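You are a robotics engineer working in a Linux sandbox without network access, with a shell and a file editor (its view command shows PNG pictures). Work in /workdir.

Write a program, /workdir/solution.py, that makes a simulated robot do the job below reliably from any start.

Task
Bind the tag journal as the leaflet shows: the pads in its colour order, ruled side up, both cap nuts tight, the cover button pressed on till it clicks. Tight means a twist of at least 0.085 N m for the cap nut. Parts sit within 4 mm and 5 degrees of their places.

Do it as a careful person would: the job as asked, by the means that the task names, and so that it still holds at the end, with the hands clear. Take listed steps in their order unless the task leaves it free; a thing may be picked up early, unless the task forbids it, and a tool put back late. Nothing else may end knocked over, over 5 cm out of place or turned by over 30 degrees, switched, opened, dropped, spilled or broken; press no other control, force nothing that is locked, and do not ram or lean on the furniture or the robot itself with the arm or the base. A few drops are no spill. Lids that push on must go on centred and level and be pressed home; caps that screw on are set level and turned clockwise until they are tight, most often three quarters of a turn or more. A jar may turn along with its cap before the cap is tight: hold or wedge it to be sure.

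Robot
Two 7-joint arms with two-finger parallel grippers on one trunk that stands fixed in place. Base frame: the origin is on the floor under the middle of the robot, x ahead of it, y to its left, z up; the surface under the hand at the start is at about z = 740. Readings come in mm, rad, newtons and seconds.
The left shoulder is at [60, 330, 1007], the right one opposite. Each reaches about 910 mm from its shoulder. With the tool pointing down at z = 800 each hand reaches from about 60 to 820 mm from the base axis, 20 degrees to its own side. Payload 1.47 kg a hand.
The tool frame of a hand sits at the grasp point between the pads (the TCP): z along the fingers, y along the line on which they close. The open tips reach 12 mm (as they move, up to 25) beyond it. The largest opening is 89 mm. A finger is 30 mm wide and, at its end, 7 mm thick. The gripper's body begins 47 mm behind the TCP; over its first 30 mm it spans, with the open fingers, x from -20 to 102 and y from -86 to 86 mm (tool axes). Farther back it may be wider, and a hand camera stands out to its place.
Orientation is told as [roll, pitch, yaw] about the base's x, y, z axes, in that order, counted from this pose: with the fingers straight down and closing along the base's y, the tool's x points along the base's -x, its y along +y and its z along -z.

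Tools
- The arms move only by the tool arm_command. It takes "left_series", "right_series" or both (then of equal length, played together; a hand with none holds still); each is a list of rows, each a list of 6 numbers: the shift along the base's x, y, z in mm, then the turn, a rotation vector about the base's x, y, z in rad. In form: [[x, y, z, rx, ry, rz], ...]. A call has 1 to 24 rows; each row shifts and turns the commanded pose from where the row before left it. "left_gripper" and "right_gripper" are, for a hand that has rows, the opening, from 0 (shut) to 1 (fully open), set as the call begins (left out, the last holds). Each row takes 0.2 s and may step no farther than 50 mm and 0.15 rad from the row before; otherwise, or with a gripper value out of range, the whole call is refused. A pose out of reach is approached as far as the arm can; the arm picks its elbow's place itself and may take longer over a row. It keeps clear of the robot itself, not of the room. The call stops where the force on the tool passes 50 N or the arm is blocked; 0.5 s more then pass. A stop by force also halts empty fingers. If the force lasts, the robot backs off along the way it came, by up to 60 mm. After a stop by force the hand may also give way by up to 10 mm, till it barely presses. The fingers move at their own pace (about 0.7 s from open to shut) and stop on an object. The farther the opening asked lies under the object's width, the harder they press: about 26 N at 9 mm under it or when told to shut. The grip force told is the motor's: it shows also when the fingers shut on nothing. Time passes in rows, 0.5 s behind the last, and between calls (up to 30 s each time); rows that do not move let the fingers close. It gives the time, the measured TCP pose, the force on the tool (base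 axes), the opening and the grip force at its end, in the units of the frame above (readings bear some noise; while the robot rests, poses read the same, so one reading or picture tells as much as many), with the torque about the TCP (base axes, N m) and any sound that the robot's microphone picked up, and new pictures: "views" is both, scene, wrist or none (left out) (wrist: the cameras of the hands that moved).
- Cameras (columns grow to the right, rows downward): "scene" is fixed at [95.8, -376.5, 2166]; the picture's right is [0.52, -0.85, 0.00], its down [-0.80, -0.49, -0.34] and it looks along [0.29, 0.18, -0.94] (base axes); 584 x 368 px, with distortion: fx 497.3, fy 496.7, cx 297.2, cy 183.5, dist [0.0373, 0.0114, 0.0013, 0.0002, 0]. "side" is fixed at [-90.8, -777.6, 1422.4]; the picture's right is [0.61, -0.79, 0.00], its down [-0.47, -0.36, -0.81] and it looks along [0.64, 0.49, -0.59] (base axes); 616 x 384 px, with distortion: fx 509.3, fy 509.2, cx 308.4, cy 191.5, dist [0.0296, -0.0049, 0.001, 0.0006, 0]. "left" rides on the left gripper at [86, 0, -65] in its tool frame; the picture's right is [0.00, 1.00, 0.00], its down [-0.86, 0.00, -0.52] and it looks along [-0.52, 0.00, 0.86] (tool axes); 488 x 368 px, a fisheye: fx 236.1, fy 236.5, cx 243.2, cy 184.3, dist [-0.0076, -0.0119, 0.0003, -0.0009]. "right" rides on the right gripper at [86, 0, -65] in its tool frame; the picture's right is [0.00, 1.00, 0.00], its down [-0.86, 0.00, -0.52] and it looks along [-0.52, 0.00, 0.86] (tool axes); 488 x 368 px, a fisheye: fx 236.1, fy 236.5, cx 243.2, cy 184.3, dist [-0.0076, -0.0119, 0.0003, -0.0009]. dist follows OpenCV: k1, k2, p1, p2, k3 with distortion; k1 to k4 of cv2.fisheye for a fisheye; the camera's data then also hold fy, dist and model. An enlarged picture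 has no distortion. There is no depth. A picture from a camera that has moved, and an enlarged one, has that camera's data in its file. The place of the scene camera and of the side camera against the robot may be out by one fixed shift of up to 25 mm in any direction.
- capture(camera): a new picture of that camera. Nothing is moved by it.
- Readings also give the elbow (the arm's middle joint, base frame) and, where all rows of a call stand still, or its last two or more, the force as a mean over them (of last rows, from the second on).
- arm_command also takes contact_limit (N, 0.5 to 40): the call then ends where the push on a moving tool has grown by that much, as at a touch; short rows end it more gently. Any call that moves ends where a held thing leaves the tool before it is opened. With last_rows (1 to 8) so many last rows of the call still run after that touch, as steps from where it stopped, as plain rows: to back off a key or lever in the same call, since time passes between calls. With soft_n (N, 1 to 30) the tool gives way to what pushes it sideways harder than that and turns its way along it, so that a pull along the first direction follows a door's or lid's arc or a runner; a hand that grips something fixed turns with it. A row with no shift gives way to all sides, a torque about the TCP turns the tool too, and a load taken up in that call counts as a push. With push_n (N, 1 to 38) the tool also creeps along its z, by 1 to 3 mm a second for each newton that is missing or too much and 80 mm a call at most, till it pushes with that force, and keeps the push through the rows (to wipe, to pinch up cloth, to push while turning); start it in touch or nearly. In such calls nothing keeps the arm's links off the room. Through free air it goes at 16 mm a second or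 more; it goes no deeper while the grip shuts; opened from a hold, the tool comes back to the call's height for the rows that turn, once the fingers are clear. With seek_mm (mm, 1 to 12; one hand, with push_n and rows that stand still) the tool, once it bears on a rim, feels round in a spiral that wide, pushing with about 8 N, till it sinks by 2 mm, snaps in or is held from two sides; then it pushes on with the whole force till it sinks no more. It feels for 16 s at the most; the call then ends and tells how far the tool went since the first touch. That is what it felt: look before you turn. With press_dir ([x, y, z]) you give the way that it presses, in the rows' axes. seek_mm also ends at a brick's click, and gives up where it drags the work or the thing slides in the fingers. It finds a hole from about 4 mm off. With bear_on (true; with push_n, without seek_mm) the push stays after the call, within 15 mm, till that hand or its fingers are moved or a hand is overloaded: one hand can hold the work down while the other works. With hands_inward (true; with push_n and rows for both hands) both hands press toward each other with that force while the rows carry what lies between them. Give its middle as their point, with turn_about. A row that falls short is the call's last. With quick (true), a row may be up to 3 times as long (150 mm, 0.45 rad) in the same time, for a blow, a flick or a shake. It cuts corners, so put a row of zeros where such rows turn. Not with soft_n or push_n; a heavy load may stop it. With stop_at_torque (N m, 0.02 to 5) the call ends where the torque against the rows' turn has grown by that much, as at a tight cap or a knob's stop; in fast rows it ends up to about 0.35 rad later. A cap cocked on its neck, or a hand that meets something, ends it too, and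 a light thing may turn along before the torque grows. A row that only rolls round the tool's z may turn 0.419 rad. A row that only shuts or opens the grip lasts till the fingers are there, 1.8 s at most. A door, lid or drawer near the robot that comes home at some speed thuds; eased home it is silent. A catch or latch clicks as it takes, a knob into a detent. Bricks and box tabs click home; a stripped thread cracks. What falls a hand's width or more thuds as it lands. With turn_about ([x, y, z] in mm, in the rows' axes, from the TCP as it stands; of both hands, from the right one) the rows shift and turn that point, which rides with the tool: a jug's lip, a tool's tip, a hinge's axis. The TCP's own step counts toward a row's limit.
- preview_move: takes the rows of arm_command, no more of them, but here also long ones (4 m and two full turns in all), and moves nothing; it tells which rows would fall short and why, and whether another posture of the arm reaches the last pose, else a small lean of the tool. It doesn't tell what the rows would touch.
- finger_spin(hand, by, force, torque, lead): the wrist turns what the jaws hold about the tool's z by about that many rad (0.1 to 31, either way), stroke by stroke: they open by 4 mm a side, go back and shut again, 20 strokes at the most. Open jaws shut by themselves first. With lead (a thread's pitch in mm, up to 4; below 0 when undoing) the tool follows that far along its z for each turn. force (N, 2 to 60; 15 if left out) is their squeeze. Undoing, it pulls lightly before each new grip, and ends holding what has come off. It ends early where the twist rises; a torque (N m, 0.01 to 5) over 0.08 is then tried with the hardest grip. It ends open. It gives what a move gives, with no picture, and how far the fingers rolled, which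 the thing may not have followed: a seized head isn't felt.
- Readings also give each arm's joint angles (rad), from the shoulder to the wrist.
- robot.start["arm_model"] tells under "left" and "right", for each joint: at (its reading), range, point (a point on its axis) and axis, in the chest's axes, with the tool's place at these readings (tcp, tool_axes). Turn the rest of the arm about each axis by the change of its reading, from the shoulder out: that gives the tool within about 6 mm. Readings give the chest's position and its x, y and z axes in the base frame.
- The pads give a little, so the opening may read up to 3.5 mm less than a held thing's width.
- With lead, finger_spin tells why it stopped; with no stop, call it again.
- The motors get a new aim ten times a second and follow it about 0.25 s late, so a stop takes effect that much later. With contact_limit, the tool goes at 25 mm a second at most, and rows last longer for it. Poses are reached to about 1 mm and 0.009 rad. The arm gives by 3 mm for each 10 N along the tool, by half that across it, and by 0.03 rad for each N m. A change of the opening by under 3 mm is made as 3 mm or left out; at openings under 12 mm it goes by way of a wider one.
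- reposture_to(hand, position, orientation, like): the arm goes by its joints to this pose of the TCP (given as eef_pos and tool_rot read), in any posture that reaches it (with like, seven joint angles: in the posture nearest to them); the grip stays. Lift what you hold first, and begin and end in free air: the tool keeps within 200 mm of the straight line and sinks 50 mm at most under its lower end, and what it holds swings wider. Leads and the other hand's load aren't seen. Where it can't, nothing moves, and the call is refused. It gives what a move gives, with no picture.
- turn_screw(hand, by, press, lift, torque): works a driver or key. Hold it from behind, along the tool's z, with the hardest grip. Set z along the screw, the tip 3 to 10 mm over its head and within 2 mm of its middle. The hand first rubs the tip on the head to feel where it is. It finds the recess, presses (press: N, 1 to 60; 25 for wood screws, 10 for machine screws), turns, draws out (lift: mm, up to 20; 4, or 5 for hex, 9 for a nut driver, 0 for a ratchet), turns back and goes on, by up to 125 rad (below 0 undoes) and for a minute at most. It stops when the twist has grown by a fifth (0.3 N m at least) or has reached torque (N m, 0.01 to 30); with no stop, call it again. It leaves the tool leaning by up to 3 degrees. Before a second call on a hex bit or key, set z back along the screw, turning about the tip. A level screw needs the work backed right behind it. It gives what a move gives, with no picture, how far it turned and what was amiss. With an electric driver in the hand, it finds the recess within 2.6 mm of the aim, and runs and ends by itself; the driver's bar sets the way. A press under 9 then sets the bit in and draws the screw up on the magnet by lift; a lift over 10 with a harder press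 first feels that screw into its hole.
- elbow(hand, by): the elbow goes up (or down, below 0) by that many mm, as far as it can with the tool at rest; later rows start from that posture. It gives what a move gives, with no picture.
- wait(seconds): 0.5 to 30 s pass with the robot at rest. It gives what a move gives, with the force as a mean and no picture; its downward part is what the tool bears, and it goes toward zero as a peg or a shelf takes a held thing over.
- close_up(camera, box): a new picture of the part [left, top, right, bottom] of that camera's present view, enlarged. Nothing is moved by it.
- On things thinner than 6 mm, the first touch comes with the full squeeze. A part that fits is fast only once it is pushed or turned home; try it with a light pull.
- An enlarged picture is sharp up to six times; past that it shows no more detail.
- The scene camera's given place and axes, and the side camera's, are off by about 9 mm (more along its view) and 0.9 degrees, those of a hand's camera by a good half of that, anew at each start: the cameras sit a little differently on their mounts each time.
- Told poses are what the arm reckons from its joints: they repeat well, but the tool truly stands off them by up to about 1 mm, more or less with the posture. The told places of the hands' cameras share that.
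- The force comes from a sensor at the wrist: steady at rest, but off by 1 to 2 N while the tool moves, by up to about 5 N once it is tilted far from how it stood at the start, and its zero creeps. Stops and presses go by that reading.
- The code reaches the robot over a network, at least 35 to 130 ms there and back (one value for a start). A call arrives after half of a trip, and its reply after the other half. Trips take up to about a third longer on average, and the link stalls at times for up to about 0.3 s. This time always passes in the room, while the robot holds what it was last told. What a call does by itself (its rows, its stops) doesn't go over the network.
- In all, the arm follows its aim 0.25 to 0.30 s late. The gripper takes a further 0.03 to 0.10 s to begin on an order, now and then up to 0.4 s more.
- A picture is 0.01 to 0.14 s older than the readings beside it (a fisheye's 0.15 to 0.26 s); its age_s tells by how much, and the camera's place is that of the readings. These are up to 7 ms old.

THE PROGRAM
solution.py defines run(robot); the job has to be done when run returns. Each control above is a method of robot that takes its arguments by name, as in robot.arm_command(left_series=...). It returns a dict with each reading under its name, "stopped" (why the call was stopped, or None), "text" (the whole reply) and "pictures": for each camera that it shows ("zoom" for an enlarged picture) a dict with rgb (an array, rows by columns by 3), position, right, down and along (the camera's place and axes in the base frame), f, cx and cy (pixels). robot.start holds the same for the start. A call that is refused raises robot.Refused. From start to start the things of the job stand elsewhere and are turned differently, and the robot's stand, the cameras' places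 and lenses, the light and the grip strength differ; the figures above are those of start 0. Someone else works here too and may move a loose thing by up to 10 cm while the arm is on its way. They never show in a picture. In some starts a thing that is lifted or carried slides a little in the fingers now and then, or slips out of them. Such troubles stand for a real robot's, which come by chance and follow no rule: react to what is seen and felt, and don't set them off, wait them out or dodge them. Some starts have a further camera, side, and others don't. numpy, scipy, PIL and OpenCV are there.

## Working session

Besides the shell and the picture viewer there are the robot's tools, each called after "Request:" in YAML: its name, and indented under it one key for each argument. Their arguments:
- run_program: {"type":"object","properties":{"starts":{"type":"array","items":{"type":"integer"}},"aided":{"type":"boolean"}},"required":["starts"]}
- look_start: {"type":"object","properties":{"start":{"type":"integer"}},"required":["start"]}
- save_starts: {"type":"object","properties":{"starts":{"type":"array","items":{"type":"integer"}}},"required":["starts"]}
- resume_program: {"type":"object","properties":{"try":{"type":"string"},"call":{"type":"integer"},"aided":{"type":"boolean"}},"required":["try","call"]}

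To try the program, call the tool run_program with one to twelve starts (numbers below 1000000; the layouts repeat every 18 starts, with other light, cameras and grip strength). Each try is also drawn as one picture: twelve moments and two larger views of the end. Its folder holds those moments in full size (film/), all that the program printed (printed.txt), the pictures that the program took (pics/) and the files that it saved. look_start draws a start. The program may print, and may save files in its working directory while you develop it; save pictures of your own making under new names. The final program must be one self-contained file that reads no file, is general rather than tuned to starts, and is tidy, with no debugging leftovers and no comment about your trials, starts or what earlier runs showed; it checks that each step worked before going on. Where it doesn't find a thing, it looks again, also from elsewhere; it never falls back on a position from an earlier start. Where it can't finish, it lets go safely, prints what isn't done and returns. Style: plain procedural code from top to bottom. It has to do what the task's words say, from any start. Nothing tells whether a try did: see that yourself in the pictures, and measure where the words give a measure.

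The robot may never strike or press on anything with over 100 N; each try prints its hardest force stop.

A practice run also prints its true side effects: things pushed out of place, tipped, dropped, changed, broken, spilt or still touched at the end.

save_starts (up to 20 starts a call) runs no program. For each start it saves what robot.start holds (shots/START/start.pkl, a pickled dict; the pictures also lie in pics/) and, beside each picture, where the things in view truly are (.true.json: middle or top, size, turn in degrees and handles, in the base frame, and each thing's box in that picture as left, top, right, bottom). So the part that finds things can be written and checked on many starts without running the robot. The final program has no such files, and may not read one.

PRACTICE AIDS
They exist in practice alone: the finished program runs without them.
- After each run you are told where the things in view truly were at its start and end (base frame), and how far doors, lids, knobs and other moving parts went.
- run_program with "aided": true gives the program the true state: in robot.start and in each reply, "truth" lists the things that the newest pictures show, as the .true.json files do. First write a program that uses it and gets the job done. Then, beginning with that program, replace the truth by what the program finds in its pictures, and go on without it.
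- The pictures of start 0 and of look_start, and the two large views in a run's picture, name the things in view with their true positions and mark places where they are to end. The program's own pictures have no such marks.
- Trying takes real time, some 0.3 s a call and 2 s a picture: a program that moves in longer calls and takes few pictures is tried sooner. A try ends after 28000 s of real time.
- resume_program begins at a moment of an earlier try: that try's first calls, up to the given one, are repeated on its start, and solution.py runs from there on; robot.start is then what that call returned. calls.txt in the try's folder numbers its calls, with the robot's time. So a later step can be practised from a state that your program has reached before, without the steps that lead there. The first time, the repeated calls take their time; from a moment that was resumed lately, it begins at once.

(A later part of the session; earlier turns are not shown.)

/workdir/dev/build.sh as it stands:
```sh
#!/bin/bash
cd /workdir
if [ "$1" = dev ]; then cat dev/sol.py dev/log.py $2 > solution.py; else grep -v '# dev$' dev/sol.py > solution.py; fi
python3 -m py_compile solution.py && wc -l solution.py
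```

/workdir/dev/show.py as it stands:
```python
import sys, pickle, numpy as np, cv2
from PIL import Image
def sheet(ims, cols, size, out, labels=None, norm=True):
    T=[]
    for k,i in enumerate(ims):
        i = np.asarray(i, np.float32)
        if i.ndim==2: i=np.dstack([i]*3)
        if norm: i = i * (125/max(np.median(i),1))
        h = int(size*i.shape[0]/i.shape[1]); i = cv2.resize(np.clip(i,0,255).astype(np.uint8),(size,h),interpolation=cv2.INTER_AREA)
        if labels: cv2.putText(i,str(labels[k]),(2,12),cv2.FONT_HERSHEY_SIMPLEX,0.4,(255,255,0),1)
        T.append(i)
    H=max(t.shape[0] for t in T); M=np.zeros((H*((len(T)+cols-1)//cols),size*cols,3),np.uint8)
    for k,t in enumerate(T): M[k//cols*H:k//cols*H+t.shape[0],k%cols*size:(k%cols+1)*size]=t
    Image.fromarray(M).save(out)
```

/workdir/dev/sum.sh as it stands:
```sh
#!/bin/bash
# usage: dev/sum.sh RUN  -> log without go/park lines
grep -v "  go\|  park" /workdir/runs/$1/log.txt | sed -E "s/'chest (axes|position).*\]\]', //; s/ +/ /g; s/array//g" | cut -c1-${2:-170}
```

View /workdir/runs/056_start4000/film.png

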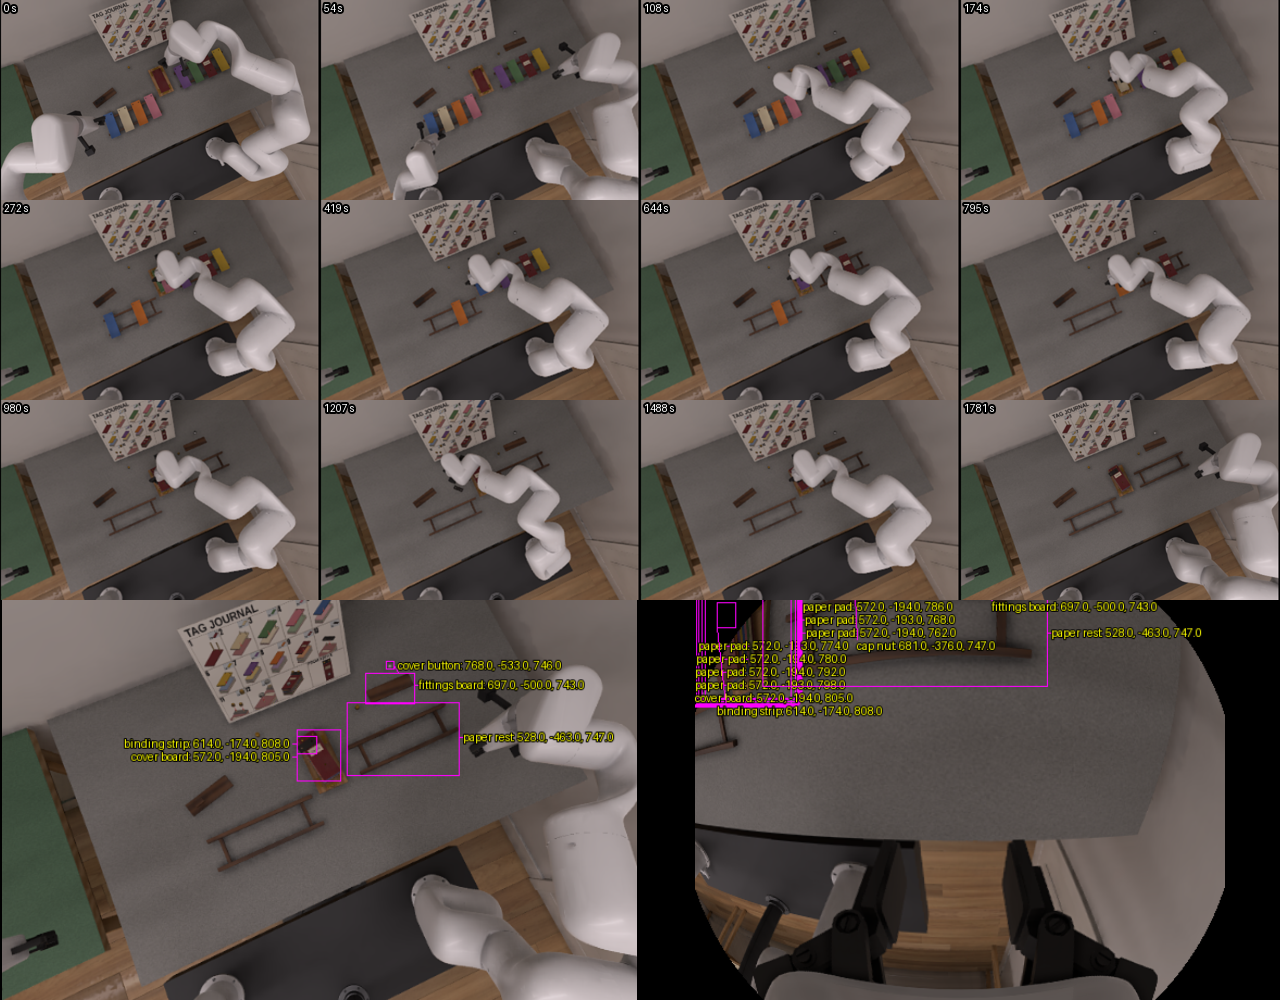

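```bash
cd /workdir && cp solution.py dev/final_056.py; ls runs/056_start4000 | head; ls runs/056_start4000/pics | wc -l; wc -l runs/056_start4000/calls.txt; sed -n 150,330p runs/056_start4000/calls.txt | cut -c1-170
```

```text
calls.txt
film
film.png
pics
printed.txt
solution.py
780
1340 runs/056_start4000/calls.txt
150 226.6 s arm_command
151 228.6 s arm_command
152 228.7 s close_up
153 230.5 s arm_command
154 230.6 s close_up
155 232.6 s arm_command
156 232.7 s close_up
157 233.7 s arm_command
158 234.7 s arm_command
159 235.7 s arm_command
160 236.7 s arm_command
161 237.7 s arm_command
162 240.8 s arm_command
163 241.8 s arm_command
164 243.2 s arm_command
165 244.2 s arm_command
166 245.4 s arm_command
167 247.8 s arm_command
168 247.9 s capture
169 248.0 s close_up
170 249.9 s arm_command
171 250.0 s close_up
172 251.8 s arm_command
173 251.8 s close_up
174 255.6 s arm_command
175 255.7 s capture
176 255.9 s close_up
177 258.0 s arm_command
178 260.8 s arm_command
179 262.4 s arm_command
180 264.4 s arm_command
181 267.2 s arm_command
182 267.2 s close_up
183 268.3 s arm_command
184 269.5 s arm_command
185 271.5 s arm_command
186 271.6 s close_up
187 273.4 s arm_command
188 273.5 s close_up
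189 275.5 s arm_command
190 275.6 s close_up
191 276.6 s arm_command
192 277.8 s arm_command
193 279.8 s arm_command
194 279.9 s close_up
195 281.7 s arm_command
196 281.7 s close_up
197 283.8 s arm_command
198 283.9 s close_up
199 284.9 s arm_command
200 285.9 s arm_command
201 286.9 s arm_command
202 287.9 s arm_command
203 288.9 s arm_command
204 290.1 s arm_command
205 292.1 s arm_command
206 292.2 s close_up
207 294.0 s arm_command
208 294.1 s close_up
209 296.1 s arm_command
210 296.2 s close_up
211 297.2 s arm_command
212 298.2 s arm_command
213 299.2 s arm_command
214 300.2 s arm_command
215 301.2 s arm_command
216 303.2 s arm_command
217 304.2 s arm_command
218 305.6 s arm_command
219 306.6 s arm_command
220 307.5 s arm_command
221 309.7 s arm_command
222 309.8 s capture
223 311.5 s arm_command
224 311.6 s capture
225 311.7 s close_up
226 313.5 s arm_command
227 316.5 s arm_command
228 318.1 s arm_command
229 320.7 s arm_command
230 320.7 s close_up
231 321.8 s arm_command
232 323.0 s arm_command
233 325.0 s arm_command
234 325.1 s close_up
235 326.9 s arm_command
236 327.0 s close_up
237 328.6 s arm_command
238 328.7 s close_up
239 330.7 s arm_command
240 330.8 s close_up
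241 331.8 s arm_command
242 332.8 s arm_command
243 334.0 s arm_command
244 336.0 s arm_command
245 336.1 s close_up
246 337.9 s arm_command
247 338.0 s close_up
248 340.0 s arm_command
249 340.1 s close_up
250 341.1 s arm_command
251 342.1 s arm_command
252 343.1 s arm_command
253 344.1 s arm_command
254 345.2 s arm_command
255 346.3 s arm_command
256 348.3 s arm_command
257 348.4 s close_up
258 350.2 s arm_command
259 350.3 s close_up
260 352.3 s arm_command
261 352.4 s close_up
262 353.4 s arm_command
263 354.4 s arm_command
264 355.4 s arm_command
265 356.4 s arm_command
266 359.5 s arm_command
267 360.5 s arm_command
268 361.9 s arm_command
269 362.9 s arm_command
270 364.0 s arm_command
271 366.1 s arm_command
272 366.1 s capture
273 366.3 s close_up
274 368.1 s arm_command
275 368.2 s close_up
276 370.0 s arm_command
277 370.1 s close_up
278 375.4 s arm_command
279 375.5 s capture
280 375.7 s close_up
281 377.8 s arm_command
282 380.6 s arm_command
283 382.2 s arm_command
284 385.8 s arm_command
285 388.8 s arm_command
286 388.9 s close_up
287 389.9 s arm_command
288 390.9 s arm_command
289 392.0 s arm_command
290 394.0 s arm_command
291 394.1 s close_up
292 395.9 s arm_command
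293 396.0 s close_up
294 398.1 s arm_command
295 398.1 s close_up
296 399.2 s arm_command
297 400.2 s arm_command
298 401.2 s arm_command
299 402.1 s arm_command
300 403.1 s arm_command
301 404.4 s arm_command
302 406.4 s arm_command
303 406.4 s close_up
304 408.2 s arm_command
305 408.3 s close_up
306 410.4 s arm_command
307 410.4 s close_up
308 411.5 s arm_command
309 412.5 s arm_command
310 413.5 s arm_command
311 414.6 s arm_command
312 416.6 s arm_command
313 416.7 s close_up
314 418.5 s arm_command
315 418.6 s close_up
316 420.6 s arm_command
317 420.7 s close_up
318 421.8 s arm_command
319 422.8 s arm_command
320 423.8 s arm_command
321 425.0 s arm_command
322 427.0 s arm_command
323 427.1 s close_up
324 428.9 s arm_command
325 429.0 s close_up
326 431.0 s arm_command
327 431.1 s close_up
328 432.1 s arm_command
329 433.4 s arm_command
330 435.4 s arm_command
```

```bash
cd /workdir && cat dev/log.py; cat dev/s.sh dev/g.sh; dev/build.sh dev
```

```text
LOG = open("log.txt", "w")
np.set_printoptions(suppress=True, linewidth=220, precision=2)
def log(*a):
    print(f"{NOW['time_s']:.0f}", *[round(float(x), 2) if isinstance(x, (float, np.floating)) else x for x in a], file=LOG, flush=True)
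def keep(tag, pic, **kw):
    import pickle
    white = WHITE[pic["hand"]]
    png = cv2.imencode(".png", np.round(pic["rgb"] * white).astype(np.uint8))[1]
    kw["more"] = [dict(p, rgb=cv2.imencode(".png", np.round(p["rgb"] * white).astype(np.uint8))[1], white=white) for p in kw.get("more", [])]
    pickle.dump(dict(tag=tag, t=NOW["time_s"], pic=dict(pic, rgb=png, white=white), **kw), open("kept.pkl", "ab"))
_saved = [None]
def checkpoint(todo):
    import pickle
    if _saved[0] is not SURVEY[0]:
        _saved[0] = SURVEY[0]
        pickle.dump([dict(p, rgb=p["rgb"].astype(np.float16)) for p in SURVEY], open("survey.pkl", "wb"))
    lens = {h: dict(l, rgb=np.zeros(l["rgb"].shape, np.uint8)[..., :1]) for h, l in LENS.items()}
    pickle.dump(dict(t=NOW["time_s"], todo=todo, AIM=AIM, LENS=lens, WHITE=WHITE, LEADS=LEADS, CAPPED=CAPPED, FAILED=FAILED, SCENE=SCENE,
                     NOW={k: v for k, v in NOW.items() if k != "pictures"}), open("state.pkl", "ab"))
    log("PART", todo[0][0])
def restore(robot, run, name):
    import pickle
    f = open(f"/workdir/runs/{run}/state.pkl", "rb")
    while True:
        d = pickle.load(f)
        if d["todo"][0][0] == name: break
    for k in ("AIM", "LENS", "WHITE", "LEADS", "SCENE", "NOW"): globals()[k].update(d[k])
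    CAPPED[:] = d["CAPPED"]; FAILED[:] = d["FAILED"]
    SURVEY[:] = [dict(p, rgb=p["rgb"].astype(np.float32)) for p in pickle.load(open(f"/workdir/runs/{run}/survey.pkl", "rb"))]
    SCENE["colours"] = [c for _, k, c in pickle.load(open(f"/workdir/runs/{run}/state.pkl", "rb"))["todo"] if k == "pad"]
    return d["todo"]
#!/bin/bash
# usage: dev/s.sh RUN t0 t1 [width] -> short log in a time window
/workdir/dev/sum.sh $1 200 | awk -v a=$2 -v b=$3 '$1>=a && $1<=b' | grep -v "facing\|pin post\|journal\|blob\|line up\|ends" | sed 's/\. /  /g; s/ -0\b/ 0/g; s/\([0-9][0-9]\)\.[0-9]*/\1/g; s/[][(),]/ /g; s/  */ /g' | cut -c1-${4:-120}
#!/bin/bash
# usage: dev/g.sh RUN t0 t1 -> log with moves in a time window
awk -v a=$2 -v b=$3 '$1>=a && $1<=b' /workdir/runs/$1/log.txt | grep -v "facing\|pin post\|journal\|blob\|ends" | sed -E 's/(go (right|left) \[[^]]*\]) \[[^]]*\]/\1/; s/(park (right|left)).*/\1/; s/None//; s/stopped in row [0-9]+ \((right|left) hand\): the force on the tool changed.*was asked[^[]*/TOUCH/' | sed 's/\. /  /g; s/ -0\b/ 0/g; s/[][(),]/ /g; s/  */ /g' | cut -c1-${4:-140}
1327 solution.py
```

Request:
run_program:
  starts: [4000]
  aided: true

```text
start 4000: the program ran to its end; ended at 2085 s after 1244 calls; force stops 2, the hardest at 50 N; side effects: none; picture: runs/057_start4000/film.png
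truly, at the start (base frame, mm): paper pad middle [434.0, 86.0, 757.0], turned -91.0 degrees; paper pad middle [531.0, -419.0, 757.0], turned -89.0 degrees; paper pad middle [438.0, -90.0, 757.0], turned -89.0 degrees; paper pad middle [434.0, 174.0, 757.0], turned -91.0 degrees; paper pad middle [533.0, -595.0, 757.0], turned -89.0 degrees; paper pad middle [532.0, -331.0, 757.0], turned -88.0 degrees; paper pad middle [434.0, -2.0, 757.0], turned -91.0 degrees; cover board middle [531.0, -507.0, 758.0], turned -89.0 degrees; binding strip middle [598.0, 190.0, 756.0], turned -75.0 degrees; cap nut middle [726.0, -51.0, 747.0], turned -33.0 degrees; cap nut middle [681.0, -376.0, 747.0], turned 147.0 degrees; cover button middle [768.0, -533.0, 746.0], turned -59.0 degrees; back board middle [565.0, -200.0, 783.0], turned -90.0 degrees; paper rest middle [528.0, -463.0, 747.0], turned -89.0 degrees; paper rest middle [432.0, 42.0, 747.0], turned -90.0 degrees; fittings board middle [697.0, -500.0, 743.0], turned -90.0 degrees
truly, at the end (base frame, mm): paper pad middle [565.0, -198.0, 759.0], turned -91.0 degrees; paper pad middle [565.0, -198.0, 765.0], turned -91.0 degrees; paper pad middle [566.0, -198.0, 771.0], turned -91.0 degrees; paper pad middle [566.0, -198.0, 777.0], turned -91.0 degrees; paper pad middle [565.0, -197.0, 783.0], turned -91.0 degrees; paper pad middle [565.0, -197.0, 789.0], turned -91.0 degrees; paper pad middle [565.0, -197.0, 795.0], turned -91.0 degrees; cover board middle [565.0, -198.0, 802.0], turned -91.0 degrees; binding strip middle [627.0, -199.0, 804.0], turned -90.0 degrees; cap nut middle [627.0, -217.0, 814.0], turned -154.0 degrees; cap nut middle [627.0, -181.0, 814.0], turned 137.0 degrees; cover button middle [530.0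, -198.0, 808.0], turned 145.0 degrees; paper rest middle [518.0, -462.0, 747.0], turned -85.0 degrees; fittings board middle [697.0, -500.0, 743.0], turned -90.0 degrees
pad 2: its holes do not go over the posts
pad 3: its holes do not go over the posts
pad 5: stopped in row 14 (right hand): the held thing left the tool
pad 5: its holes do not go over the posts
pad 5: stopped in row 8 (right hand): the force on the tool passed its limit at 50 N (the readings are from after the stop)
pad 5: stopped in row 2 (right hand): the force on the tool passed its limit at 50 N (the readings are from after the stop)
cover: its holes do not go over the posts
strip: the fingers did not close on it
strip: stopped in row 7 (right hand): the held thing left the tool
button: stopped in row 6 (right hand): the held thing left the tool
button: stopped in row 6 (right hand): the held thing left the tool
button: it does not click
The journal is bound.
```

```bash
cd /workdir && grep -v "  go \|  park\|facing" runs/057_start4000/log.txt | head -150 | sed 's/\. /  /g; s/[][(),]/ /g; s/  */ /g' | cut -c1-170
```

```text
38 leaflet 791.54 -185.98 740 -0.03 0 0 0.25
41 read 0.45 0.19 0.12 -0.06 -0.18 0.15 -0.2 0.3 -0.17 -0.05 -0.41 -0.09 0.32 0.43 0.23 -0.68 0.02 -0.31 0.2 0.53 -0 -0.66 
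74 calibrate left 7 432.57 174.65 759.95 -0.01 -0 -0 1.0 -2.09 -2.98 -7 1.53 -3.66 -10.23 
108 calibrate right 7 533.18 -330.89 758.87 0.05 0 0 0.91 0.04 -1.81 -1.31 6.76 13.53 -20.68 
108 leaflet 795 -192.5 740 0 0 0 0.25
115 pin post 629.24 -216.2 813 0.88 1.0
116 pin post 628.91 -216.41 813 0.86 1.0
119 pin post 628.94 -180.21 813 0.86 0.93
119 journal 628.92 -198.31 756 -0 0 0 36.2
119 PART pad 1
120 pin post 628.9 -216.27 813 0.86 1.0
122 pin post 628.83 -180.24 813 0.84 1.0
122 journal 628.87 -198.26 756 0 0 0 36.02
127 inspect pad 1 431.29 84.4 756 array 435.29 88.4 756 0 0.88 
127 measure pad 434.97 87.76 758.81 -0 -0.01 -0 1. 
127 grasp pad 0.1 right 438.65 87.8 774.95 -0 -0.01 -0 True
134 pick pad right 438.65 87.8 774.95 -0 -0.01 -0 0.45 56.0
140 in hand pad -3.31 0.14 -16.75 0.03 0.01 0.01 0.73 0.23 0.08 0.03 0.01 0 0.97 
141 line up -0.07 0.05 64.34 -0 0.01 0 
142 lower 57.74 True
144 pin post 628.83 -216.26 813 0.85 1.0
146 pin post 628.95 -180.25 813 0.83 1.0
146 journal 628.89 -198.26 756 -0 0 0 36.01
148 in hand pad -3.52 -0.29 -17.3 0.03 0.03 0 -0.21 -0.43 -0.55 0 0.02 -0 0.98 
150 line up -0.06 -0.31 63.67 -0 -0 0. 
152 lower 57.47 True
154 pin post 628.94 -216.21 813 0.84 1.0
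155 pin post 628.78 -180.26 813 0.85 1.0
155 journal 628.86 -198.24 756 0 0 0 35.94
158 in hand pad -3.47 0.17 -16.85 0.03 0.05 0 0.04 0.46 0.46 -0 0.01 0 1. 
159 line up -0.07 0.32 64.56 0 0 0. 
160 lower 57.15 True
162 pin post 629.01 -216.17 813 0.83 1.0
164 pin post 629 -180.21 813 0.85 1.0
164 journal 629.01 -198.19 756 0 0 0 35.95
166 in hand pad -3.71 0.12 -16.49 0.02 0.08 0 -0.24 -0.05 0.36 -0 0.03 -0 1. 
167 line up 0.1 0.22 64.2 0 0 -0. 
171 lower 2.4 True
177 inspect pad 1 567.51 -198.19 764 array 567.51 -198.19 764 0.05 0.9 
177 measure pad 567.55 -198.51 761.33 0.02 -0.01 0 0.89 
177 seated pad 0.04 -0.31 -0.67 0.02 -0.01 0 
177 PART pad 2
179 pin post 629.11 -215.9 813 0.8 0.95
181 pin post 629.3 -179.59 813 0.81 0.97
181 journal 629.2 -197.74 762 -0.01 0 0 36.31
186 inspect pad 2 538.01 -416.14 756 array 534.01 -420.14 756 0.05 0.94 
186 measure pad 532.47 -419.7 758.92 0.03 -0 -0 0.96 
186 grasp pad 0.04 right 536 -419.59 775.09 0.03 -0 -0 True
192 pick pad right 536 -419.59 775.09 0.03 -0 -0 -0.19 56.0
198 in hand pad -3.44 0.18 -16.28 0.03 0.01 0 0.61 0.13 -0.18 0.02 0 -0 0.79 
202 line up -0.32 -0.08 58.47 -0.01 0 0 
204 lower 51.14 True
206 pin post 629.47 -215.73 813 0.77 0.97
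208 pin post 629.48 -179.39 813 0.75 0.97
208 journal 629.48 -197.56 762 -0 0 0 36.34
210 in hand pad -4.16 0.01 -16.2 0.03 0.06 -0 -0.72 -0.18 0.08 -0 0.05 -0.01 0.97 
215 line up 0.72 -0.14 57.74 -0 -0 0. 
216 lower 50.94 True
218 pin post 629.59 -215.82 813 0.8 0.95
220 pin post 629.23 -179.7 813 0.76 0.95
220 journal 629.41 -197.76 762 0.01 0 0 36.13
222 in hand pad -4.66 -0.05 -15.56 0.03 0.12 -0 -0.51 -0.06 0.64 0 0.06 -0 1. 
225 line up 0.04 0 58.05 0.01 0 0 
227 lower 50.58 True
229 pin post 629.6 -215.63 813 0.76 0.95
230 pin post 629.15 -179.4 813 0.77 0.95
230 journal 629.38 -197.52 762 0.01 0 0 36.23
233 in hand pad -4.47 -0.06 -15.22 0.03 0.16 -0 0.2 -0.01 0.34 -0 0.04 -0 1. 
234 line up -0.2 0 57.44 0 -0 -0. 
235 lower 49.52 True
237 pin post 629.39 -215.55 813 0.76 0.97
239 pin post 629.34 -179.76 813 0.77 0.97
239 journal 629.36 -197.65 762 0 0 0 35.79
241 in hand pad -4.29 0.08 -15.23 0.03 0.17 -0 0.18 0.13 -0.01 -0 0.01 0 1. 
246 line up -0.38 0.26 57.72 -0 0 0. 
248 lower 49.39 True
250 pin post 629.57 -215.67 813 0.77 0.98
252 pin post 629.48 -179.62 813 0.78 0.97
252 journal 629.53 -197.65 762 0 0 0 36.05
254 in hand pad -2.28 0.57 -13.39 0.02 0.25 -0 2.01 0.49 1.85 -0 0.08 -0 0.77 
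259 line up -0.71 -0.25 57.91 0 -0 0. 
260 lower 50.71 True
262 pin post 629.56 -215.66 813 0.8 0.93
264 pin post 629.66 -179.74 813 0.78 0.98
264 journal 629.61 -197.7 762 -0 0 0 35.92
264 SETBACK pad 2 its holes do not go over the posts
269 aside right 365.58 -240.57 764.95 0 -0.25 0 1.15
281 inspect pad 2 360 -240 756. array 356 -240 756 0.05 0.85 
281 measure pad 357.07 -238.55 744.32 0.03 0.01 -0 0.87 
281 grasp pad 0.11 right 360.47 -238.42 760.51 0.03 0.01 -0 True
289 pick pad right 360.47 -238.42 760.51 0.03 0.01 -0 -0.21 56.0
294 in hand pad -4.11 0.21 -18.7 0.02 -0.01 -0 0.98 1.26 -0.06 0.02 -0 -0 0.78 
295 line up 0.19 -0.24 57.16 0 -0 -0. 
296 lower 51.43 True
298 pin post 629.32 -215.47 813 0.76 0.97
300 pin post 629.15 -179.96 813 0.76 0.97
300 journal 629.23 -197.71 762 0 0 0 35.51
302 in hand pad -4.88 0.04 -18.57 0.02 0.05 -0 -0.77 -0.16 0.14 0 0.05 0 0.98 
303 line up -0.04 -0.04 57.83 -0 0 0. 
305 lower 50.73 True
307 pin post 629.15 -215.8 813 0.79 0.97
308 pin post 629.4 -179.79 813 0.77 0.97
308 journal 629.27 -197.79 762 -0.01 0 0 36.01
311 in hand pad -4.25 0.05 -18.52 0.02 0.06 -0 0.63 0.01 0.05 0 0.02 -0 0.98 
316 line up 0.1 -0.73 57.85 -0 -0 0. 
317 lower 51.41 True
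319 pin post 629.46 -215.87 813 0.75 0.98
321 pin post 629.27 -179.7 813 0.77 0.98
321 journal 629.37 -197.79 762 0.01 0 0 36.17
323 in hand pad -4.16 0.08 -18.22 0.02 0.07 -0 0.09 0.03 0.3 0 0.01 -0 0.99 
325 line up 0.13 -0.13 57.67 -0 -0 0. 
328 lower -1.08 True
335 inspect pad 2 567.87 -198.11 770 array 567.87 -198.11 770 0.05 0.88 
335 measure pad 567.62 -198.68 767.05 0.02 0.01 -0.01 0.97 
335 seated pad -0.25 -0.57 -0.95 0.02 0.01 -0.01 
335 PART pad 3
337 pin post 629.28 -215.59 813 0.83 1.0
339 pin post 629.22 -179.58 813 0.82 1.0
339 journal 629.25 -197.59 768 0 0 0 36.01
343 inspect pad 3 438.01 -88.14 756 array 438.01 -88.14 756 0.05 0.94 
343 measure pad 439.58 -88.24 758.81 0.04 -0.01 -0 1. 
343 grasp pad 0.07 right 443.18 -88.07 774.97 0.04 -0.01 -0 True
350 pick pad right 443.18 -88.07 774.97 0.04 -0.01 -0 -0.17 56.0
354 in hand pad -3.39 0.13 -16.49 0.02 0.01 0 0.53 0.15 -0.37 0.02 0.01 0 0.99 
359 line up 0.19 0.29 51.97 -0 0 0. 
360 lower 45.37 True
362 pin post 629.28 -215.74 813 0.82 1.0
364 pin post 629.31 -179.64 813 0.8 1.0
364 journal 629.3 -197.69 768 -0 0 0 36.1
366 in hand pad -3.95 0.08 -15.99 0.02 0.01 0 -0.56 -0.06 0.5 0 0 -0 1. 
370 line up -0.27 0.09 51.82 -0 -0 0. 
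371 lower 44.33 True
374 pin post 629.36 -215.82 813 0.8 1.0
375 pin post 629.22 -179.81 813 0.79 1.0
375 journal 629.29 -197.82 768 0 0 0 36.0
378 in hand pad -4.04 -0.23 -15.57 0.03 0.09 0 -0.09 -0.31 0.41 0 0.08 0 0.99 
383 line up 0.46 0 52.16 -0 0 0. 
384 lower 45.16 True
386 pin post 629.29 -215.79 813 0.81 1.0
388 pin post 629.22 -179.84 813 0.82 1.0
388 journal 629.26 -197.81 768 0 0 0 35.95
390 in hand pad -4.23 -0.33 -15.48 0.03 0.11 0 -0.2 -0.09 0.09 0 0.02 -0 0.99 
393 line up -0.15 0.25 51.84 -0 -0 -0. 
394 lower 43.74 True
396 pin post 629.53 -215.85 813 0.8 1.0
398 pin post 629.25 -179.67 813 0.8 1.0
398 journal 629.39 -197.76 768 0.01 0 0 36.18
400 in hand pad -4.04 0.1 -15.66 0.03 0.13 0 0.19 0.43 -0.18 0 0.03 -0 1. 
403 line up 0.13 -0.23 52.29 -0 0 0. 
404 lower 44.19 True
```

```bash
cd /workdir && for r in runs/048_* runs/050_* runs/052_* runs/057_*; do echo -n "$(basename $r) "; grep "calibrate right" $r/log.txt | sed 's/\. /  /g; s/[][(),]/ /g; s/  */ /g' | tr '\n' ' '; echo -n " | misses "; grep "lower" $r/log.txt | awk '$3>8' | wc -l | tr '\n' ' '; grep "in hand pad" $r/log.txt | sed 's/[][]/ /g' | awk '{s+=$8; n++} END {printf "yaw %.3f\n", s/n}'; done; cat dev/kept.py
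```

```text
048_start2016 116 calibrate right 7 471.55 -303 758.39 -0.03 -0 -0 0.96 1.43 -0.53 -0.35 13.7 3.61 17.57   | misses 5 yaw -0.009
048_start2017 121 calibrate right 7 575.23 -239.64 758.91 0.07 -0 -0 0.99 -1.69 -1.71 14.67 -10.2 6.4 9.99   | misses 0 yaw 0.003
048_start2018 118 calibrate right 7 550.48 -171.51 759.22 0.17 -0 0 0.98 2.96 2.12 6.77 -6.16 -1.76 1.86   | misses 2 yaw 0.003
048_start2019 116 calibrate right 7 515.91 -66.75 758.66 0.34 -0 0 1.0 0.51 0.29 -0.83 -1.33 -1.21 -0.31   | misses 1 yaw 0.003
048_start2020 117 calibrate right 7 531.98 -330.08 758.78 0.04 -0 -0 0.98 0.1 -2.86 7.33 -0.74 0.3 1.99   | misses 9 yaw 0.002
048_start2021 118 calibrate right 7 524.53 -105.32 759.26 0.32 -0 0 0.99 -0.36 -4.97 -3.47 -7.57 -2.21 -4.51   | misses 1 yaw 0.000
048_start2022 116 calibrate right 7 500.08 -335.78 758.18 0.15 -0 -0.01 0.97 -2.45 2.09 2.15 1.61 -10.63 11.13   | misses 0 yaw -0.011
048_start2023 118 calibrate right 7 527.59 -329.18 758.98 -0.37 -0 -0 0.99 4.6 -7.06 -0.57 -6.94 7.95 -6.33   | misses 0 yaw 0.000
048_start2024 115 calibrate right 7 419.2 -225.05 759.14 0.13 -0 -0 0.99 -3.04 4.12 -13.03 3.45 0.15 2.74   | misses 2 yaw 0.002
048_start2025 120 calibrate right 7 539.47 -77.43 758.72 0.28 -0 -0.01 1.0 -1.81 -0.65 -6.36 4.06 4.59 -3.54   | misses 0 yaw 0.001
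048_start2026 119 calibrate right 7 456.92 -285.51 759.5 -0.05 -0.01 -0.01 0.52 6.22 7.36 -6.62 11.4 -1.96 -8.7  145 calibrate right 7 448.66 -371.77 759.34 -0.07 -0.01 -0 0.51 6.2 6.49 -6.9 13.46 -3.5 -9.48  169 calibrate right 6 558.51 -0.83 759.25 0.1 -0 0 1.0 -8.36 -7.73 -11.32 8.28 -6.08 -1.8   | misses 0 yaw 0.000
048_start2027 119 calibrate right 7 541.18 -43.6 759.05 0.18 -0 -0 1.0 1.5 2.98 0.85 -2.03 -0.85 -2.23   | misses 0 yaw -0.004
050_start2028 117 calibrate right 7 466.88 -60.31 759.26 -0.16 -0 0 0.99 -1.59 1.67 14.28 4.48 -6.57 0.86   | misses 0 yaw 0.000
050_start2029 114 calibrate right 7 589.5 -298.11 758.67 0.33 -0 0 0.99 -5.11 -1.83 3.81 -9.49 -0.72 -20.36   | misses 0 yaw 0.009
050_start2030 114 calibrate right 7 634.69 -336 759.13 0.18 -0 -0.01 0.99 -1.97 -3.5 -1.35 0.16 -3.77 10.26   | misses 2 yaw -0.001
050_start2031 115 calibrate right 7 528.1 -336.65 759.18 -0.31 -0 -0 0.96 -1.75 0.49 -3.06 9.7 9.32 -11.83   | misses 3 yaw 0.010
050_start2032 114 calibrate right 7 532.32 -287.4 758.43 -0.16 -0 -0.01 0.96 4.75 -2.56 -13.31 0.71 -9.96 4.46   | misses 0 yaw -0.010
050_start2033 117 calibrate right 7 506.37 -35.96 758.57 0.11 -0 -0 1.0 3.27 1.57 3.34 -7.17 2.64 -0.55   | misses 3 yaw 0.002
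050_start3004 114 calibrate right 7 532.82 -286.98 759.08 -0.15 0 -0.01 0.99 2.35 -0.74 -0.3 -2.33 -1.6 -6.9   | misses 1 yaw 0.003
050_start3013 113 calibrate right 7 527.94 -328.28 758.82 -0.38 -0 -0 0.97 2.3 2.06 7.99 2.98 1.83 0.11   | misses 9 yaw -0.002
050_start3015 116 calibrate right 7 540.16 -76.89 759.18 0.28 -0 0 1.0 -2.55 1.39 -2.46 -4.49 1.05 -4.39   | misses 0 yaw 0.003
050_start3016 114 calibrate right 7 471.02 -270.55 758.35 -0.06 -0 -0 1.0 -4.71 0.88 2.56 -6.35 0.58 9.25   | misses 0 yaw 0.001
050_start3017 116 calibrate right 7 541.23 -42.51 758.53 0.19 -0 -0.01 1.0 -2.36 -0.77 -2.66 -10.04 -2.46 9.42   | misses 1 yaw 0.000
050_start3020 113 calibrate right 7 632.98 -335.31 758.37 0.19 -0 0 0.99 -1.24 1.91 -8.84 -1.09 -3.04 -0.49   | misses 2 yaw -0.001
052_start1806 110 calibrate right 7 500.11 -335.82 758.28 0.16 -0 -0 0.99 -1.48 3.05 -7.26 6.41 8.12 0.44   | misses 1 yaw 0.003
052_start1807 114 calibrate right 7 527.57 -329.2 758.92 -0.37 -0 -0 0.98 -2.8 1.69 -7.35 5.94 -3.71 -6.63   | misses 3 yaw 0.000
052_start1808 111 calibrate right 7 419.4 -225.55 759.08 0.12 -0 -0 1.0 -1.62 3.12 4.63 2.81 -3.45 4.25   | misses 0 yaw -0.003
052_start1809 115 calibrate right 7 540.77 -76.21 758.72 0.27 -0 -0 0.97 0.48 -0.85 4.7 -4.97 -6.46 16.48   | misses 0 yaw -0.006
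052_start1810 116 calibrate right 7 471.97 -271.61 758.82 -0.05 -0 -0 1.0 -1.28 3.65 -3.26 -2.4 8.89 -3.15   | misses 0 yaw 0.003
052_start1811 110 calibrate right 7 595.27 -330.75 758.7 -0.1 -0 -0 1.0 1.3 4.71 -9.87 -0.02 -5.13 -0.53   | misses 1 yaw 0.000
052_start1812 115 calibrate right 7 467.16 -59.49 759.06 -0.16 -0 0 0.98 -5 0.52 -2.76 -0.62 14.08 5.12   | misses 14 yaw 0.010
052_start1814 112 calibrate right 7 634.63 -335.18 758.89 0.19 -0 -0 0.98 9.3 -1.91 -3.84 -2.3 -2.22 5.72   | misses 0 yaw 0.000
057_start4000 108 calibrate right 7 533.18 -330.89 758.87 0.05 0 0 0.91 0.04 -1.81 -1.31 6.76 13.53 -20.68   | misses 53 yaw 0.025
import pickle,glob,cv2,numpy as np,sys,re
sys.path.insert(0,'/workdir/dev')
import sol
from sol import *
from show import sheet
sol.log=lambda *a:None; sol.keep=lambda *a,**k:None
np.set_printoptions(suppress=True, linewidth=220, precision=2)
def load(run,f=None):
    fp=open(f'/workdir/runs/{run}/kept.pkl' if '/' not in run else run,'rb'); out=[]
    while True:
        try: d=pickle.load(fp)
        except Exception: return out
        if f is None or f(d):
            d['pic']['rgb']=(cv2.imdecode(d['pic']['rgb'],1)/d['pic']['white']).astype(np.float32); out.append(d)
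            for p in d.get('more',[]): p['rgb']=(cv2.imdecode(p['rgb'],1)/p['white']).astype(np.float32)
def draw(p,line=None,pose=None,ag=None):
    im=np.clip(p['rgb']*110/max(np.median(p['rgb']),35),0,255).astype(np.uint8).copy()
    if line is not None:
        for k,(u,v) in enumerate(project(p,place(pose,line[:,:3]))):
            if abs(u)+abs(v)<5000: cv2.circle(im,(int(round(u*8)),int(round(v*8))),8,(0,255,0) if ag is None or ag[k] else (255,0,0),-1,cv2.LINE_AA,3)
    return im
def show(D,cols=5,size=380,out='/workdir/tmp/m.png'):
    sheet([draw(d['pic'],d.get('line'),d.get('end'),d.get('agree')) for d in D],cols,size,out,[f"{d['tag']} {d['t']:.0f} "+(f"{d['agree'].mean():.2f}" if 'agree' in d else '') for d in D],norm=False)
if __name__=='__main__':
    a,b=float(sys.argv[2]),float(sys.argv[3]); show(load(sys.argv[1],lambda d:a<=d['t']<=b and (len(sys.argv)<5 or eval(sys.argv[4]))))
```

```bash
cd /workdir && cat > dev/miss.py <<'E'
import re,glob,sys,numpy as np,pickle
sys.path.insert(0,'/workdir/dev')
from kept import *
def rows(run):
    D=[]
    fp=open(f'/workdir/runs/{run}/kept.pkl','rb')
    out=[];part=None;cur=None
    for l in open(f'/workdir/runs/{run}/log.txt'):
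        w=l.replace('[',' ').replace(']',' ').split()
        if len(w)<2: continue
        if w[1]=='PART': part=' '.join(w[2:]); seq=''; out.append([part,[]])
        if w[1]=='in' and w[2]=='hand':
            k=3
            while not re.match(r'^-?\d',w[k]): k+=1
            cur=np.array(list(map(float,w[k:k+6])))
        if w[1]=='lower' and out: out[-1][1].append((float(w[2]),cur))
        if w[1]=='pick' and out: out[-1][1].append(None)
    return out
for r in sys.argv[1:]:
    run=r.split('/')[-1]
    R=rows(run); s=[]; ys=[]; yn=[]; yst=[]
    for part,L in R:
        t=''
        for e in L:
            if e is None: t+='|'; continue
            h,cur=e
            if part.startswith('pad') or part=='cover':
                t+='x' if h>8 else 'o'; ys.append(cur[1]+61.5*cur[3])
            elif part=='strip': t+='x' if h>3 else 'o'; yst.append(cur[1])
            elif 'nut' in part: t+='x' if h>2 else 'o'; yn.append(cur[1])
        s.append(t.strip('|'))
    print(run[:14].ljust(14),'holeY %.2f±%.2f strip %.2f nut %.2f'%(np.mean(ys),np.std(ys),np.mean(yst),np.mean(yn)),' '.join(s)[:100])
E
python3 dev/miss.py runs/048_* runs/050_* runs/052_* runs/057_* 2>/dev/null
```

```text
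048_start2016  holeY 1.44±0.23 strip 1.89 nut 1.80 o o xxxo o o xo o o o|o|xo|o|o o o 
048_start2017  holeY 0.13±0.31 strip 0.09 nut -0.03 o o o o o o o o o o o 
048_start2018  holeY 0.45±0.22 strip 0.21 nut 0.16 o o o o o xo xo o o o o 
048_start2019  holeY 0.73±0.29 strip 0.84 nut 0.69 o o o o o xo o o o o o 
048_start2020  holeY 1.04±0.28 strip 0.93 nut 0.78 o o o xxxo xxxo o o o xxxo o|xx o 
048_start2021  holeY -0.13±0.17 strip -0.06 nut -0.12 o o o xo o o o o o o o 
048_start2022  holeY -0.20±0.23 strip 0.25 nut 0.54 o o o o o o o o o o o 
048_start2023  holeY -0.04±0.17 strip -0.14 nut -0.12 o o o o o o o o o o o 
048_start2024  holeY 0.98±0.40 strip 1.07 nut 0.98  o o o xo xo o o o o o 
048_start2025  holeY -0.36±0.27 strip -0.46 nut -0.42 o o o o o o o o o o o 
048_start2026  holeY -0.51±0.29 strip -0.68 nut -0.52 o o o o o o o o o o o 
048_start2027  holeY -0.33±0.25 strip -0.18 nut -0.34 o o o o o o o o o o o 
050_start2028  holeY -0.52±0.18 strip -0.74 nut -0.57 o o o o o o o o o o o 
050_start2029  holeY 0.17±0.40 strip -0.14 nut -0.39 o o o o o o o o o o o 
050_start2030  holeY 0.67±0.32 strip 1.17 nut 0.89 o o o o xo o o xo o o o 
050_start2031  holeY 0.38±0.20 strip -0.08 nut -0.10 o o xo o o o o xo xo o o 
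050_start2032  holeY -0.78±0.18 strip -0.24 nut -0.32 o o o o o o o o o o o 
050_start2033  holeY 0.52±0.26 strip 0.21 nut 0.34 o o o o o o xxxo o o o o 
050_start3004  holeY -0.23±0.27 strip -0.23 nut -0.18 o o o o o o xo o o o o 
050_start3013  holeY 1.04±0.38 strip 1.34 nut 1.37 o o o o o xxxo o xxxxxo o|xo o o 
050_start3015  holeY -0.13±0.35 strip -0.21 nut -0.11 o o o o o o o o o o o 
050_start3016  holeY 0.04±0.30 strip 0.05 nut -0.07 o o o o o o o o o o o 
050_start3017  holeY 0.22±0.16 strip 0.05 nut -0.23 o o o xo o o o o o o o 
050_start3020  holeY 0.19±0.21 strip 0.25 nut 0.28 o o o xo o o o o o|xo o o 
052_start1806  holeY 0.34±0.23 strip 0.10 nut 0.25 o o o o xo o o o o  o 
052_start1807  holeY -0.32±0.11 strip -0.14 nut -0.10 o o o o o xo o o xxo o o 
052_start1808  holeY 0.16±0.19 strip nan nut nan o o o o o o o o 
052_start1809  holeY 0.42±0.33 strip 0.44 nut 0.92 o o o o o o o o o o o 
052_start1810  holeY -0.69±0.23 strip -0.89 nut -0.73 o o o o o o o o o o 
052_start1811  holeY -0.68±0.34 strip -0.77 nut -0.39 o o o o o xo o o o o o 
052_start1812  holeY 1.40±0.20 strip 0.93 nut 0.91 o o x|o xo o xxx|xxxo xo o xxxxxo o o 
052_start1814  holeY -0.08±0.24 strip 0.06 nut 0.02 o o o o o o o o o o o 
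057_start4000  holeY 1.60±0.28 strip -0.32 nut 0.12 xxxo xxxxxx|xxxo xxxxxx|xxxo xxxo xxxxxx||xxxo xxxo xxxo xxxxxx|xxxo x|xxxo|xo xxxo xxxo 
```

```bash
cd /workdir && python3 dev/kept.py 057_start4000 107 109
```

```text
(no output)
```

View /workdir/tmp/m.png

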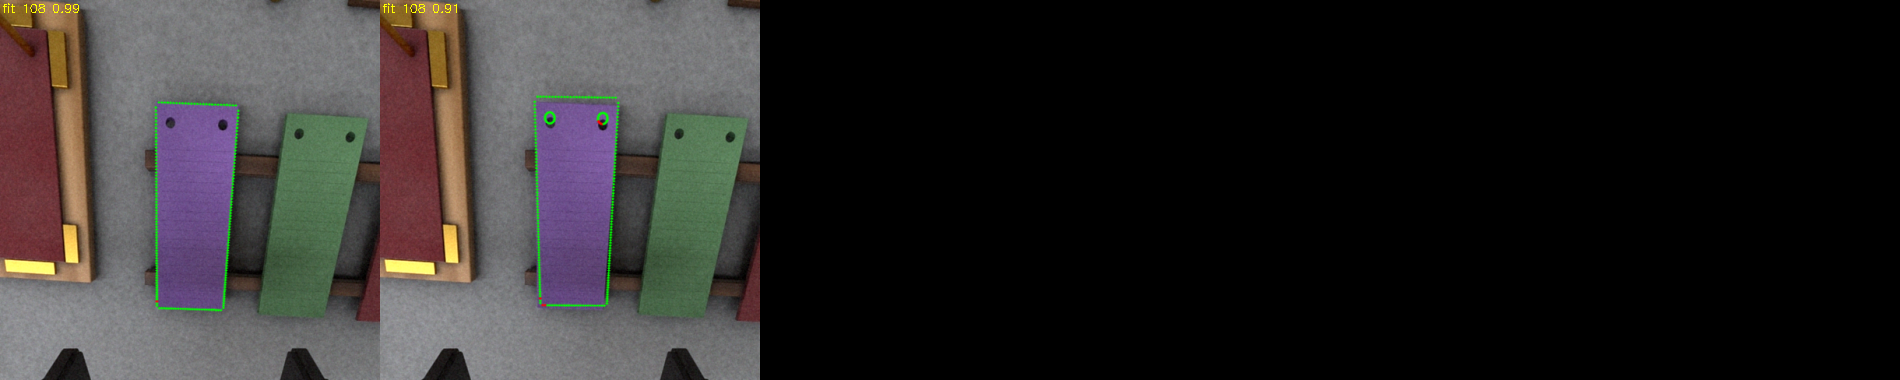

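```bash
cd /workdir && grep -n "SETBACK" runs/057_start4000/log.txt | cut -c1-120; t=$(grep "limit at 50" runs/057_start4000/log.txt | head -1 | cut -d' ' -f1); dev/g.sh 057_start4000 $((t-40)) $((t+40)) 170
```

```text
213:264 SETBACK pad 2 its holes do not go over the posts
385:420 SETBACK pad 3 its holes do not go over the posts
548:580 SETBACK pad 5 stopped in row 14 (right hand): the held thing left the tool
666:699 SETBACK pad 5 its holes do not go over the posts
671:708 SETBACK pad 5 stopped in row 8 (right hand): the force on the tool passed its limit at 50 N (the readings are fr
689:734 SETBACK pad 5 stopped in row 2 (right hand): the force on the tool passed its limit at 50 N (the readings are fr
1003:1023 SETBACK cover its holes do not go over the posts
1103:1129 SETBACK strip the fingers did not close on it
1144:1190 SETBACK strip stopped in row 7 (right hand): the held thing left the tool
1457:1882 SETBACK button stopped in row 6 (right hand): the held thing left the tool
1484:1928 SETBACK button stopped in row 6 (right hand): the held thing left the tool
1548:2040 SETBACK button it does not click
664 go right 572.8 -197 843.4 0.01 0.05 0 56.0 -0.2 0.6 0.9 
664 line up 0.18 0.05 40.2 0 0.01 0 
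665 go right 572.8 -196.2 835.5 0 0.05 0 56.0 -0.5 0.9 0.9 TOUCH 
665 lower 32.53 True
667 go right 539.4 -215.3 876.9 0.01 0.01 0 56.0 -0.4 0.6 0.7 
669 go right 539.4 -179.3 877.4 0 0 0 56.0 0.0 0.7 0.9 
671 go right 572.3 -198.7 853.2 0.01 0.05 0 56.0 -0.2 0.5 0.6 
671 in hand pad -4.23 0.1 -16.49 0.02 0.08 0 -0.35 0.24 0.54 0 0.04 0.01 1. 
672 go right 573.8 -198.8 841.6 0.01 0.08 0.01 56.0 -0.2 0.6 0.6 
673 go right 573.4 -198.8 842.6 0.01 0.08 0 56.0 -0.2 0.9 0.9 
673 line up 0.06 0.24 40.87 0 0.01 0 
675 go right 574.1 -199.1 833.9 0.01 0.08 0 56.0 -0.9 0.4 0.2 TOUCH 
675 lower 32.17 True
677 go right 539.7 -214.6 876.4 0 0.01 0 56.0 -0.1 0.5 0.7 
678 go right 539.5 -178.5 877.1 0 0 0 56.0 -0.2 0.8 0.8 
681 go right 574.8 -197.6 852.5 0.01 0.08 0 56.0 -0.5 0.8 0.7 
681 in hand pad -4.15 0.01 -16.92 0.03 0.09 0 0.08 0.1 0.44 0 0 0 1. 
682 go right 574.8 -198.1 842.6 0.01 0.08 0 56.0 -0.2 0.6 0.6 
682 line up 0.15 0.27 40.2 0 0 0. 
683 go right 574.7 -197.7 835.2 0.01 0.08 0 56.0 -0.4 0.8 0.7 TOUCH 
683 lower 32.8 True
685 go right 540 -215.7 877.5 0 0.01 0 56.0 -0.3 0.6 0.4 
687 go right 539.5 -179.8 876.9 0 0 0 56.0 -0.2 0.8 0.7 
689 go right 572.2 -197.6 853 0.01 0.09 0 56.0 -0.2 0.9 0.7 
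689 in hand pad -4.34 0.04 -16.54 0.03 0.1 0 -0.19 0.05 0.39 0 0.01 0 1. 
690 go right 572.8 -198.8 842.1 0.01 0.1 0 56.0 0.0 0.6 0.7 
691 go right 573.3 -198 842.1 0.01 0.1 0 56.0 0.0 0.9 0.7 
692 go right 572.9 -198.5 841.9 0 0.1 0 56.0 -0.2 0.8 0.5 
693 go right 573.2 -197.8 841.7 0.01 0.11 0 56.0 -0.1 0.7 0.6 
694 go right 572.3 -198.1 842.5 0.01 0.1 0 56.0 -0.1 0.9 0.9 
694 line up -0.38 0.11 40.73 0 0 0. 
695 go right 572.7 -198.4 834.6 0.01 0.1 0 56.0 0.0 0.6 0.4 TOUCH 
695 lower 32.72 True
697 go right 539.9 -214.8 877.1 0 0 0 56.0 -0.6 0.8 0.8 
699 go right 539.3 -178.9 878.1 0 0 0 56.0 0.0 0.6 0.5 
699 SETBACK pad 5 its holes do not go over the posts
702 go right 365.1 -239.3 793.5 0 0.1 0 56.0 -0.2 0.7 0.8 
704 go right 367.1 -239.3 764.4 0 0.1 0 56.0 -0.6 0.4 0.9 stopped in row 8 right hand : the force on the tool passed its limit at 50 N the readings are from after the 
706 go right 366.7 -238.9 935 0 0.1 0 56.0 -0.1 0.8 0.7 
708 park right
708 SETBACK pad 5 stopped in row 8 right hand : the force on the tool passed its limit at 50 N the readings are from after the stop 
712 go right 344.8 -213.2 792.8 0.7 0.1 0.01 56.0 -0.2 0.8 0.7 
714 go right 346.1 -215 764.5 0.7 0.1 0 56.0 -0.1 0.0 0.3 TOUCH 
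714 aside right 344.54 -216.12 763.27 0.7 0.1 0 1.23
715 go right 346.1 -215 764.5 0.7 0.1 0 56.0 0.0 0.5 0.3 
716 go right 346.1 -215 764.5 0.7 0.1 0 66.0 -0.2 1.0 0.6 
717 go right 346 -214.8 790.5 0.7 0.1 0 66.0 -0.2 0.5 0.4 
719 go right 345.7 -214.5 874.9 0.7 0.09 0 88.8 -0.1 0.6 0.5 
720 go right 346.1 -214.8 934.7 0.7 0.09 0 88.8 -0.1 0.6 0.6 
722 park right
727 go right 329.7 -290.6 867.7 1.42 0.25 0.01 88.8 -0.2 0.9 0.2 
727 inspect pad 5 340 -220 756. array 340 -220 756 0.73 0.81 
727 measure pad 340.62 -217.7 745.07 0.72 0.01 0.01 1. 
727 grasp pad 0.16 right 343.07 -215.32 761.26 0.72 0.01 0.01 True
730 go right 342.7 -215.3 811.5 0.72 0 0.01 68.0 0.0 0.8 0.1 
733 go right 342.5 -215.4 761.1 0.72 0 0.01 68.0 -0.3 0.7 0.5 
734 go right 342.8 -214.8 763.3 0.72 0 0.01 56.0 0.2 0.6 0.3 stopped in row 2 right hand : the force on the tool passed its limit at 50 N the readings are from after the 
734 SETBACK pad 5 stopped in row 2 right hand : the force on the tool passed its limit at 50 N the readings are from after the stop 
736 go right 342.8 -214.8 763.3 0.72 0 0.01 66.0 -0.1 0.8 0.5 
737 go right 342.8 -214.7 934.2 0.73 0.01 0.01 66.0 -0.1 0.8 0.3 
740 park right
744 go right 329.2 -287.7 868.5 1.42 0.25 0 88.8 -0.2 0.6 0.2 
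744 inspect pad 5 340.62 -217.7 756 array 336.62 -217.7 756 0.73 0.8 
744 measure pad 339.05 -216.52 744.88 0.75 0.01 0.01 1. 
744 grasp pad 2.21 right 356.45 -200.15 761.21 0.75 0.01 0.01 False
```

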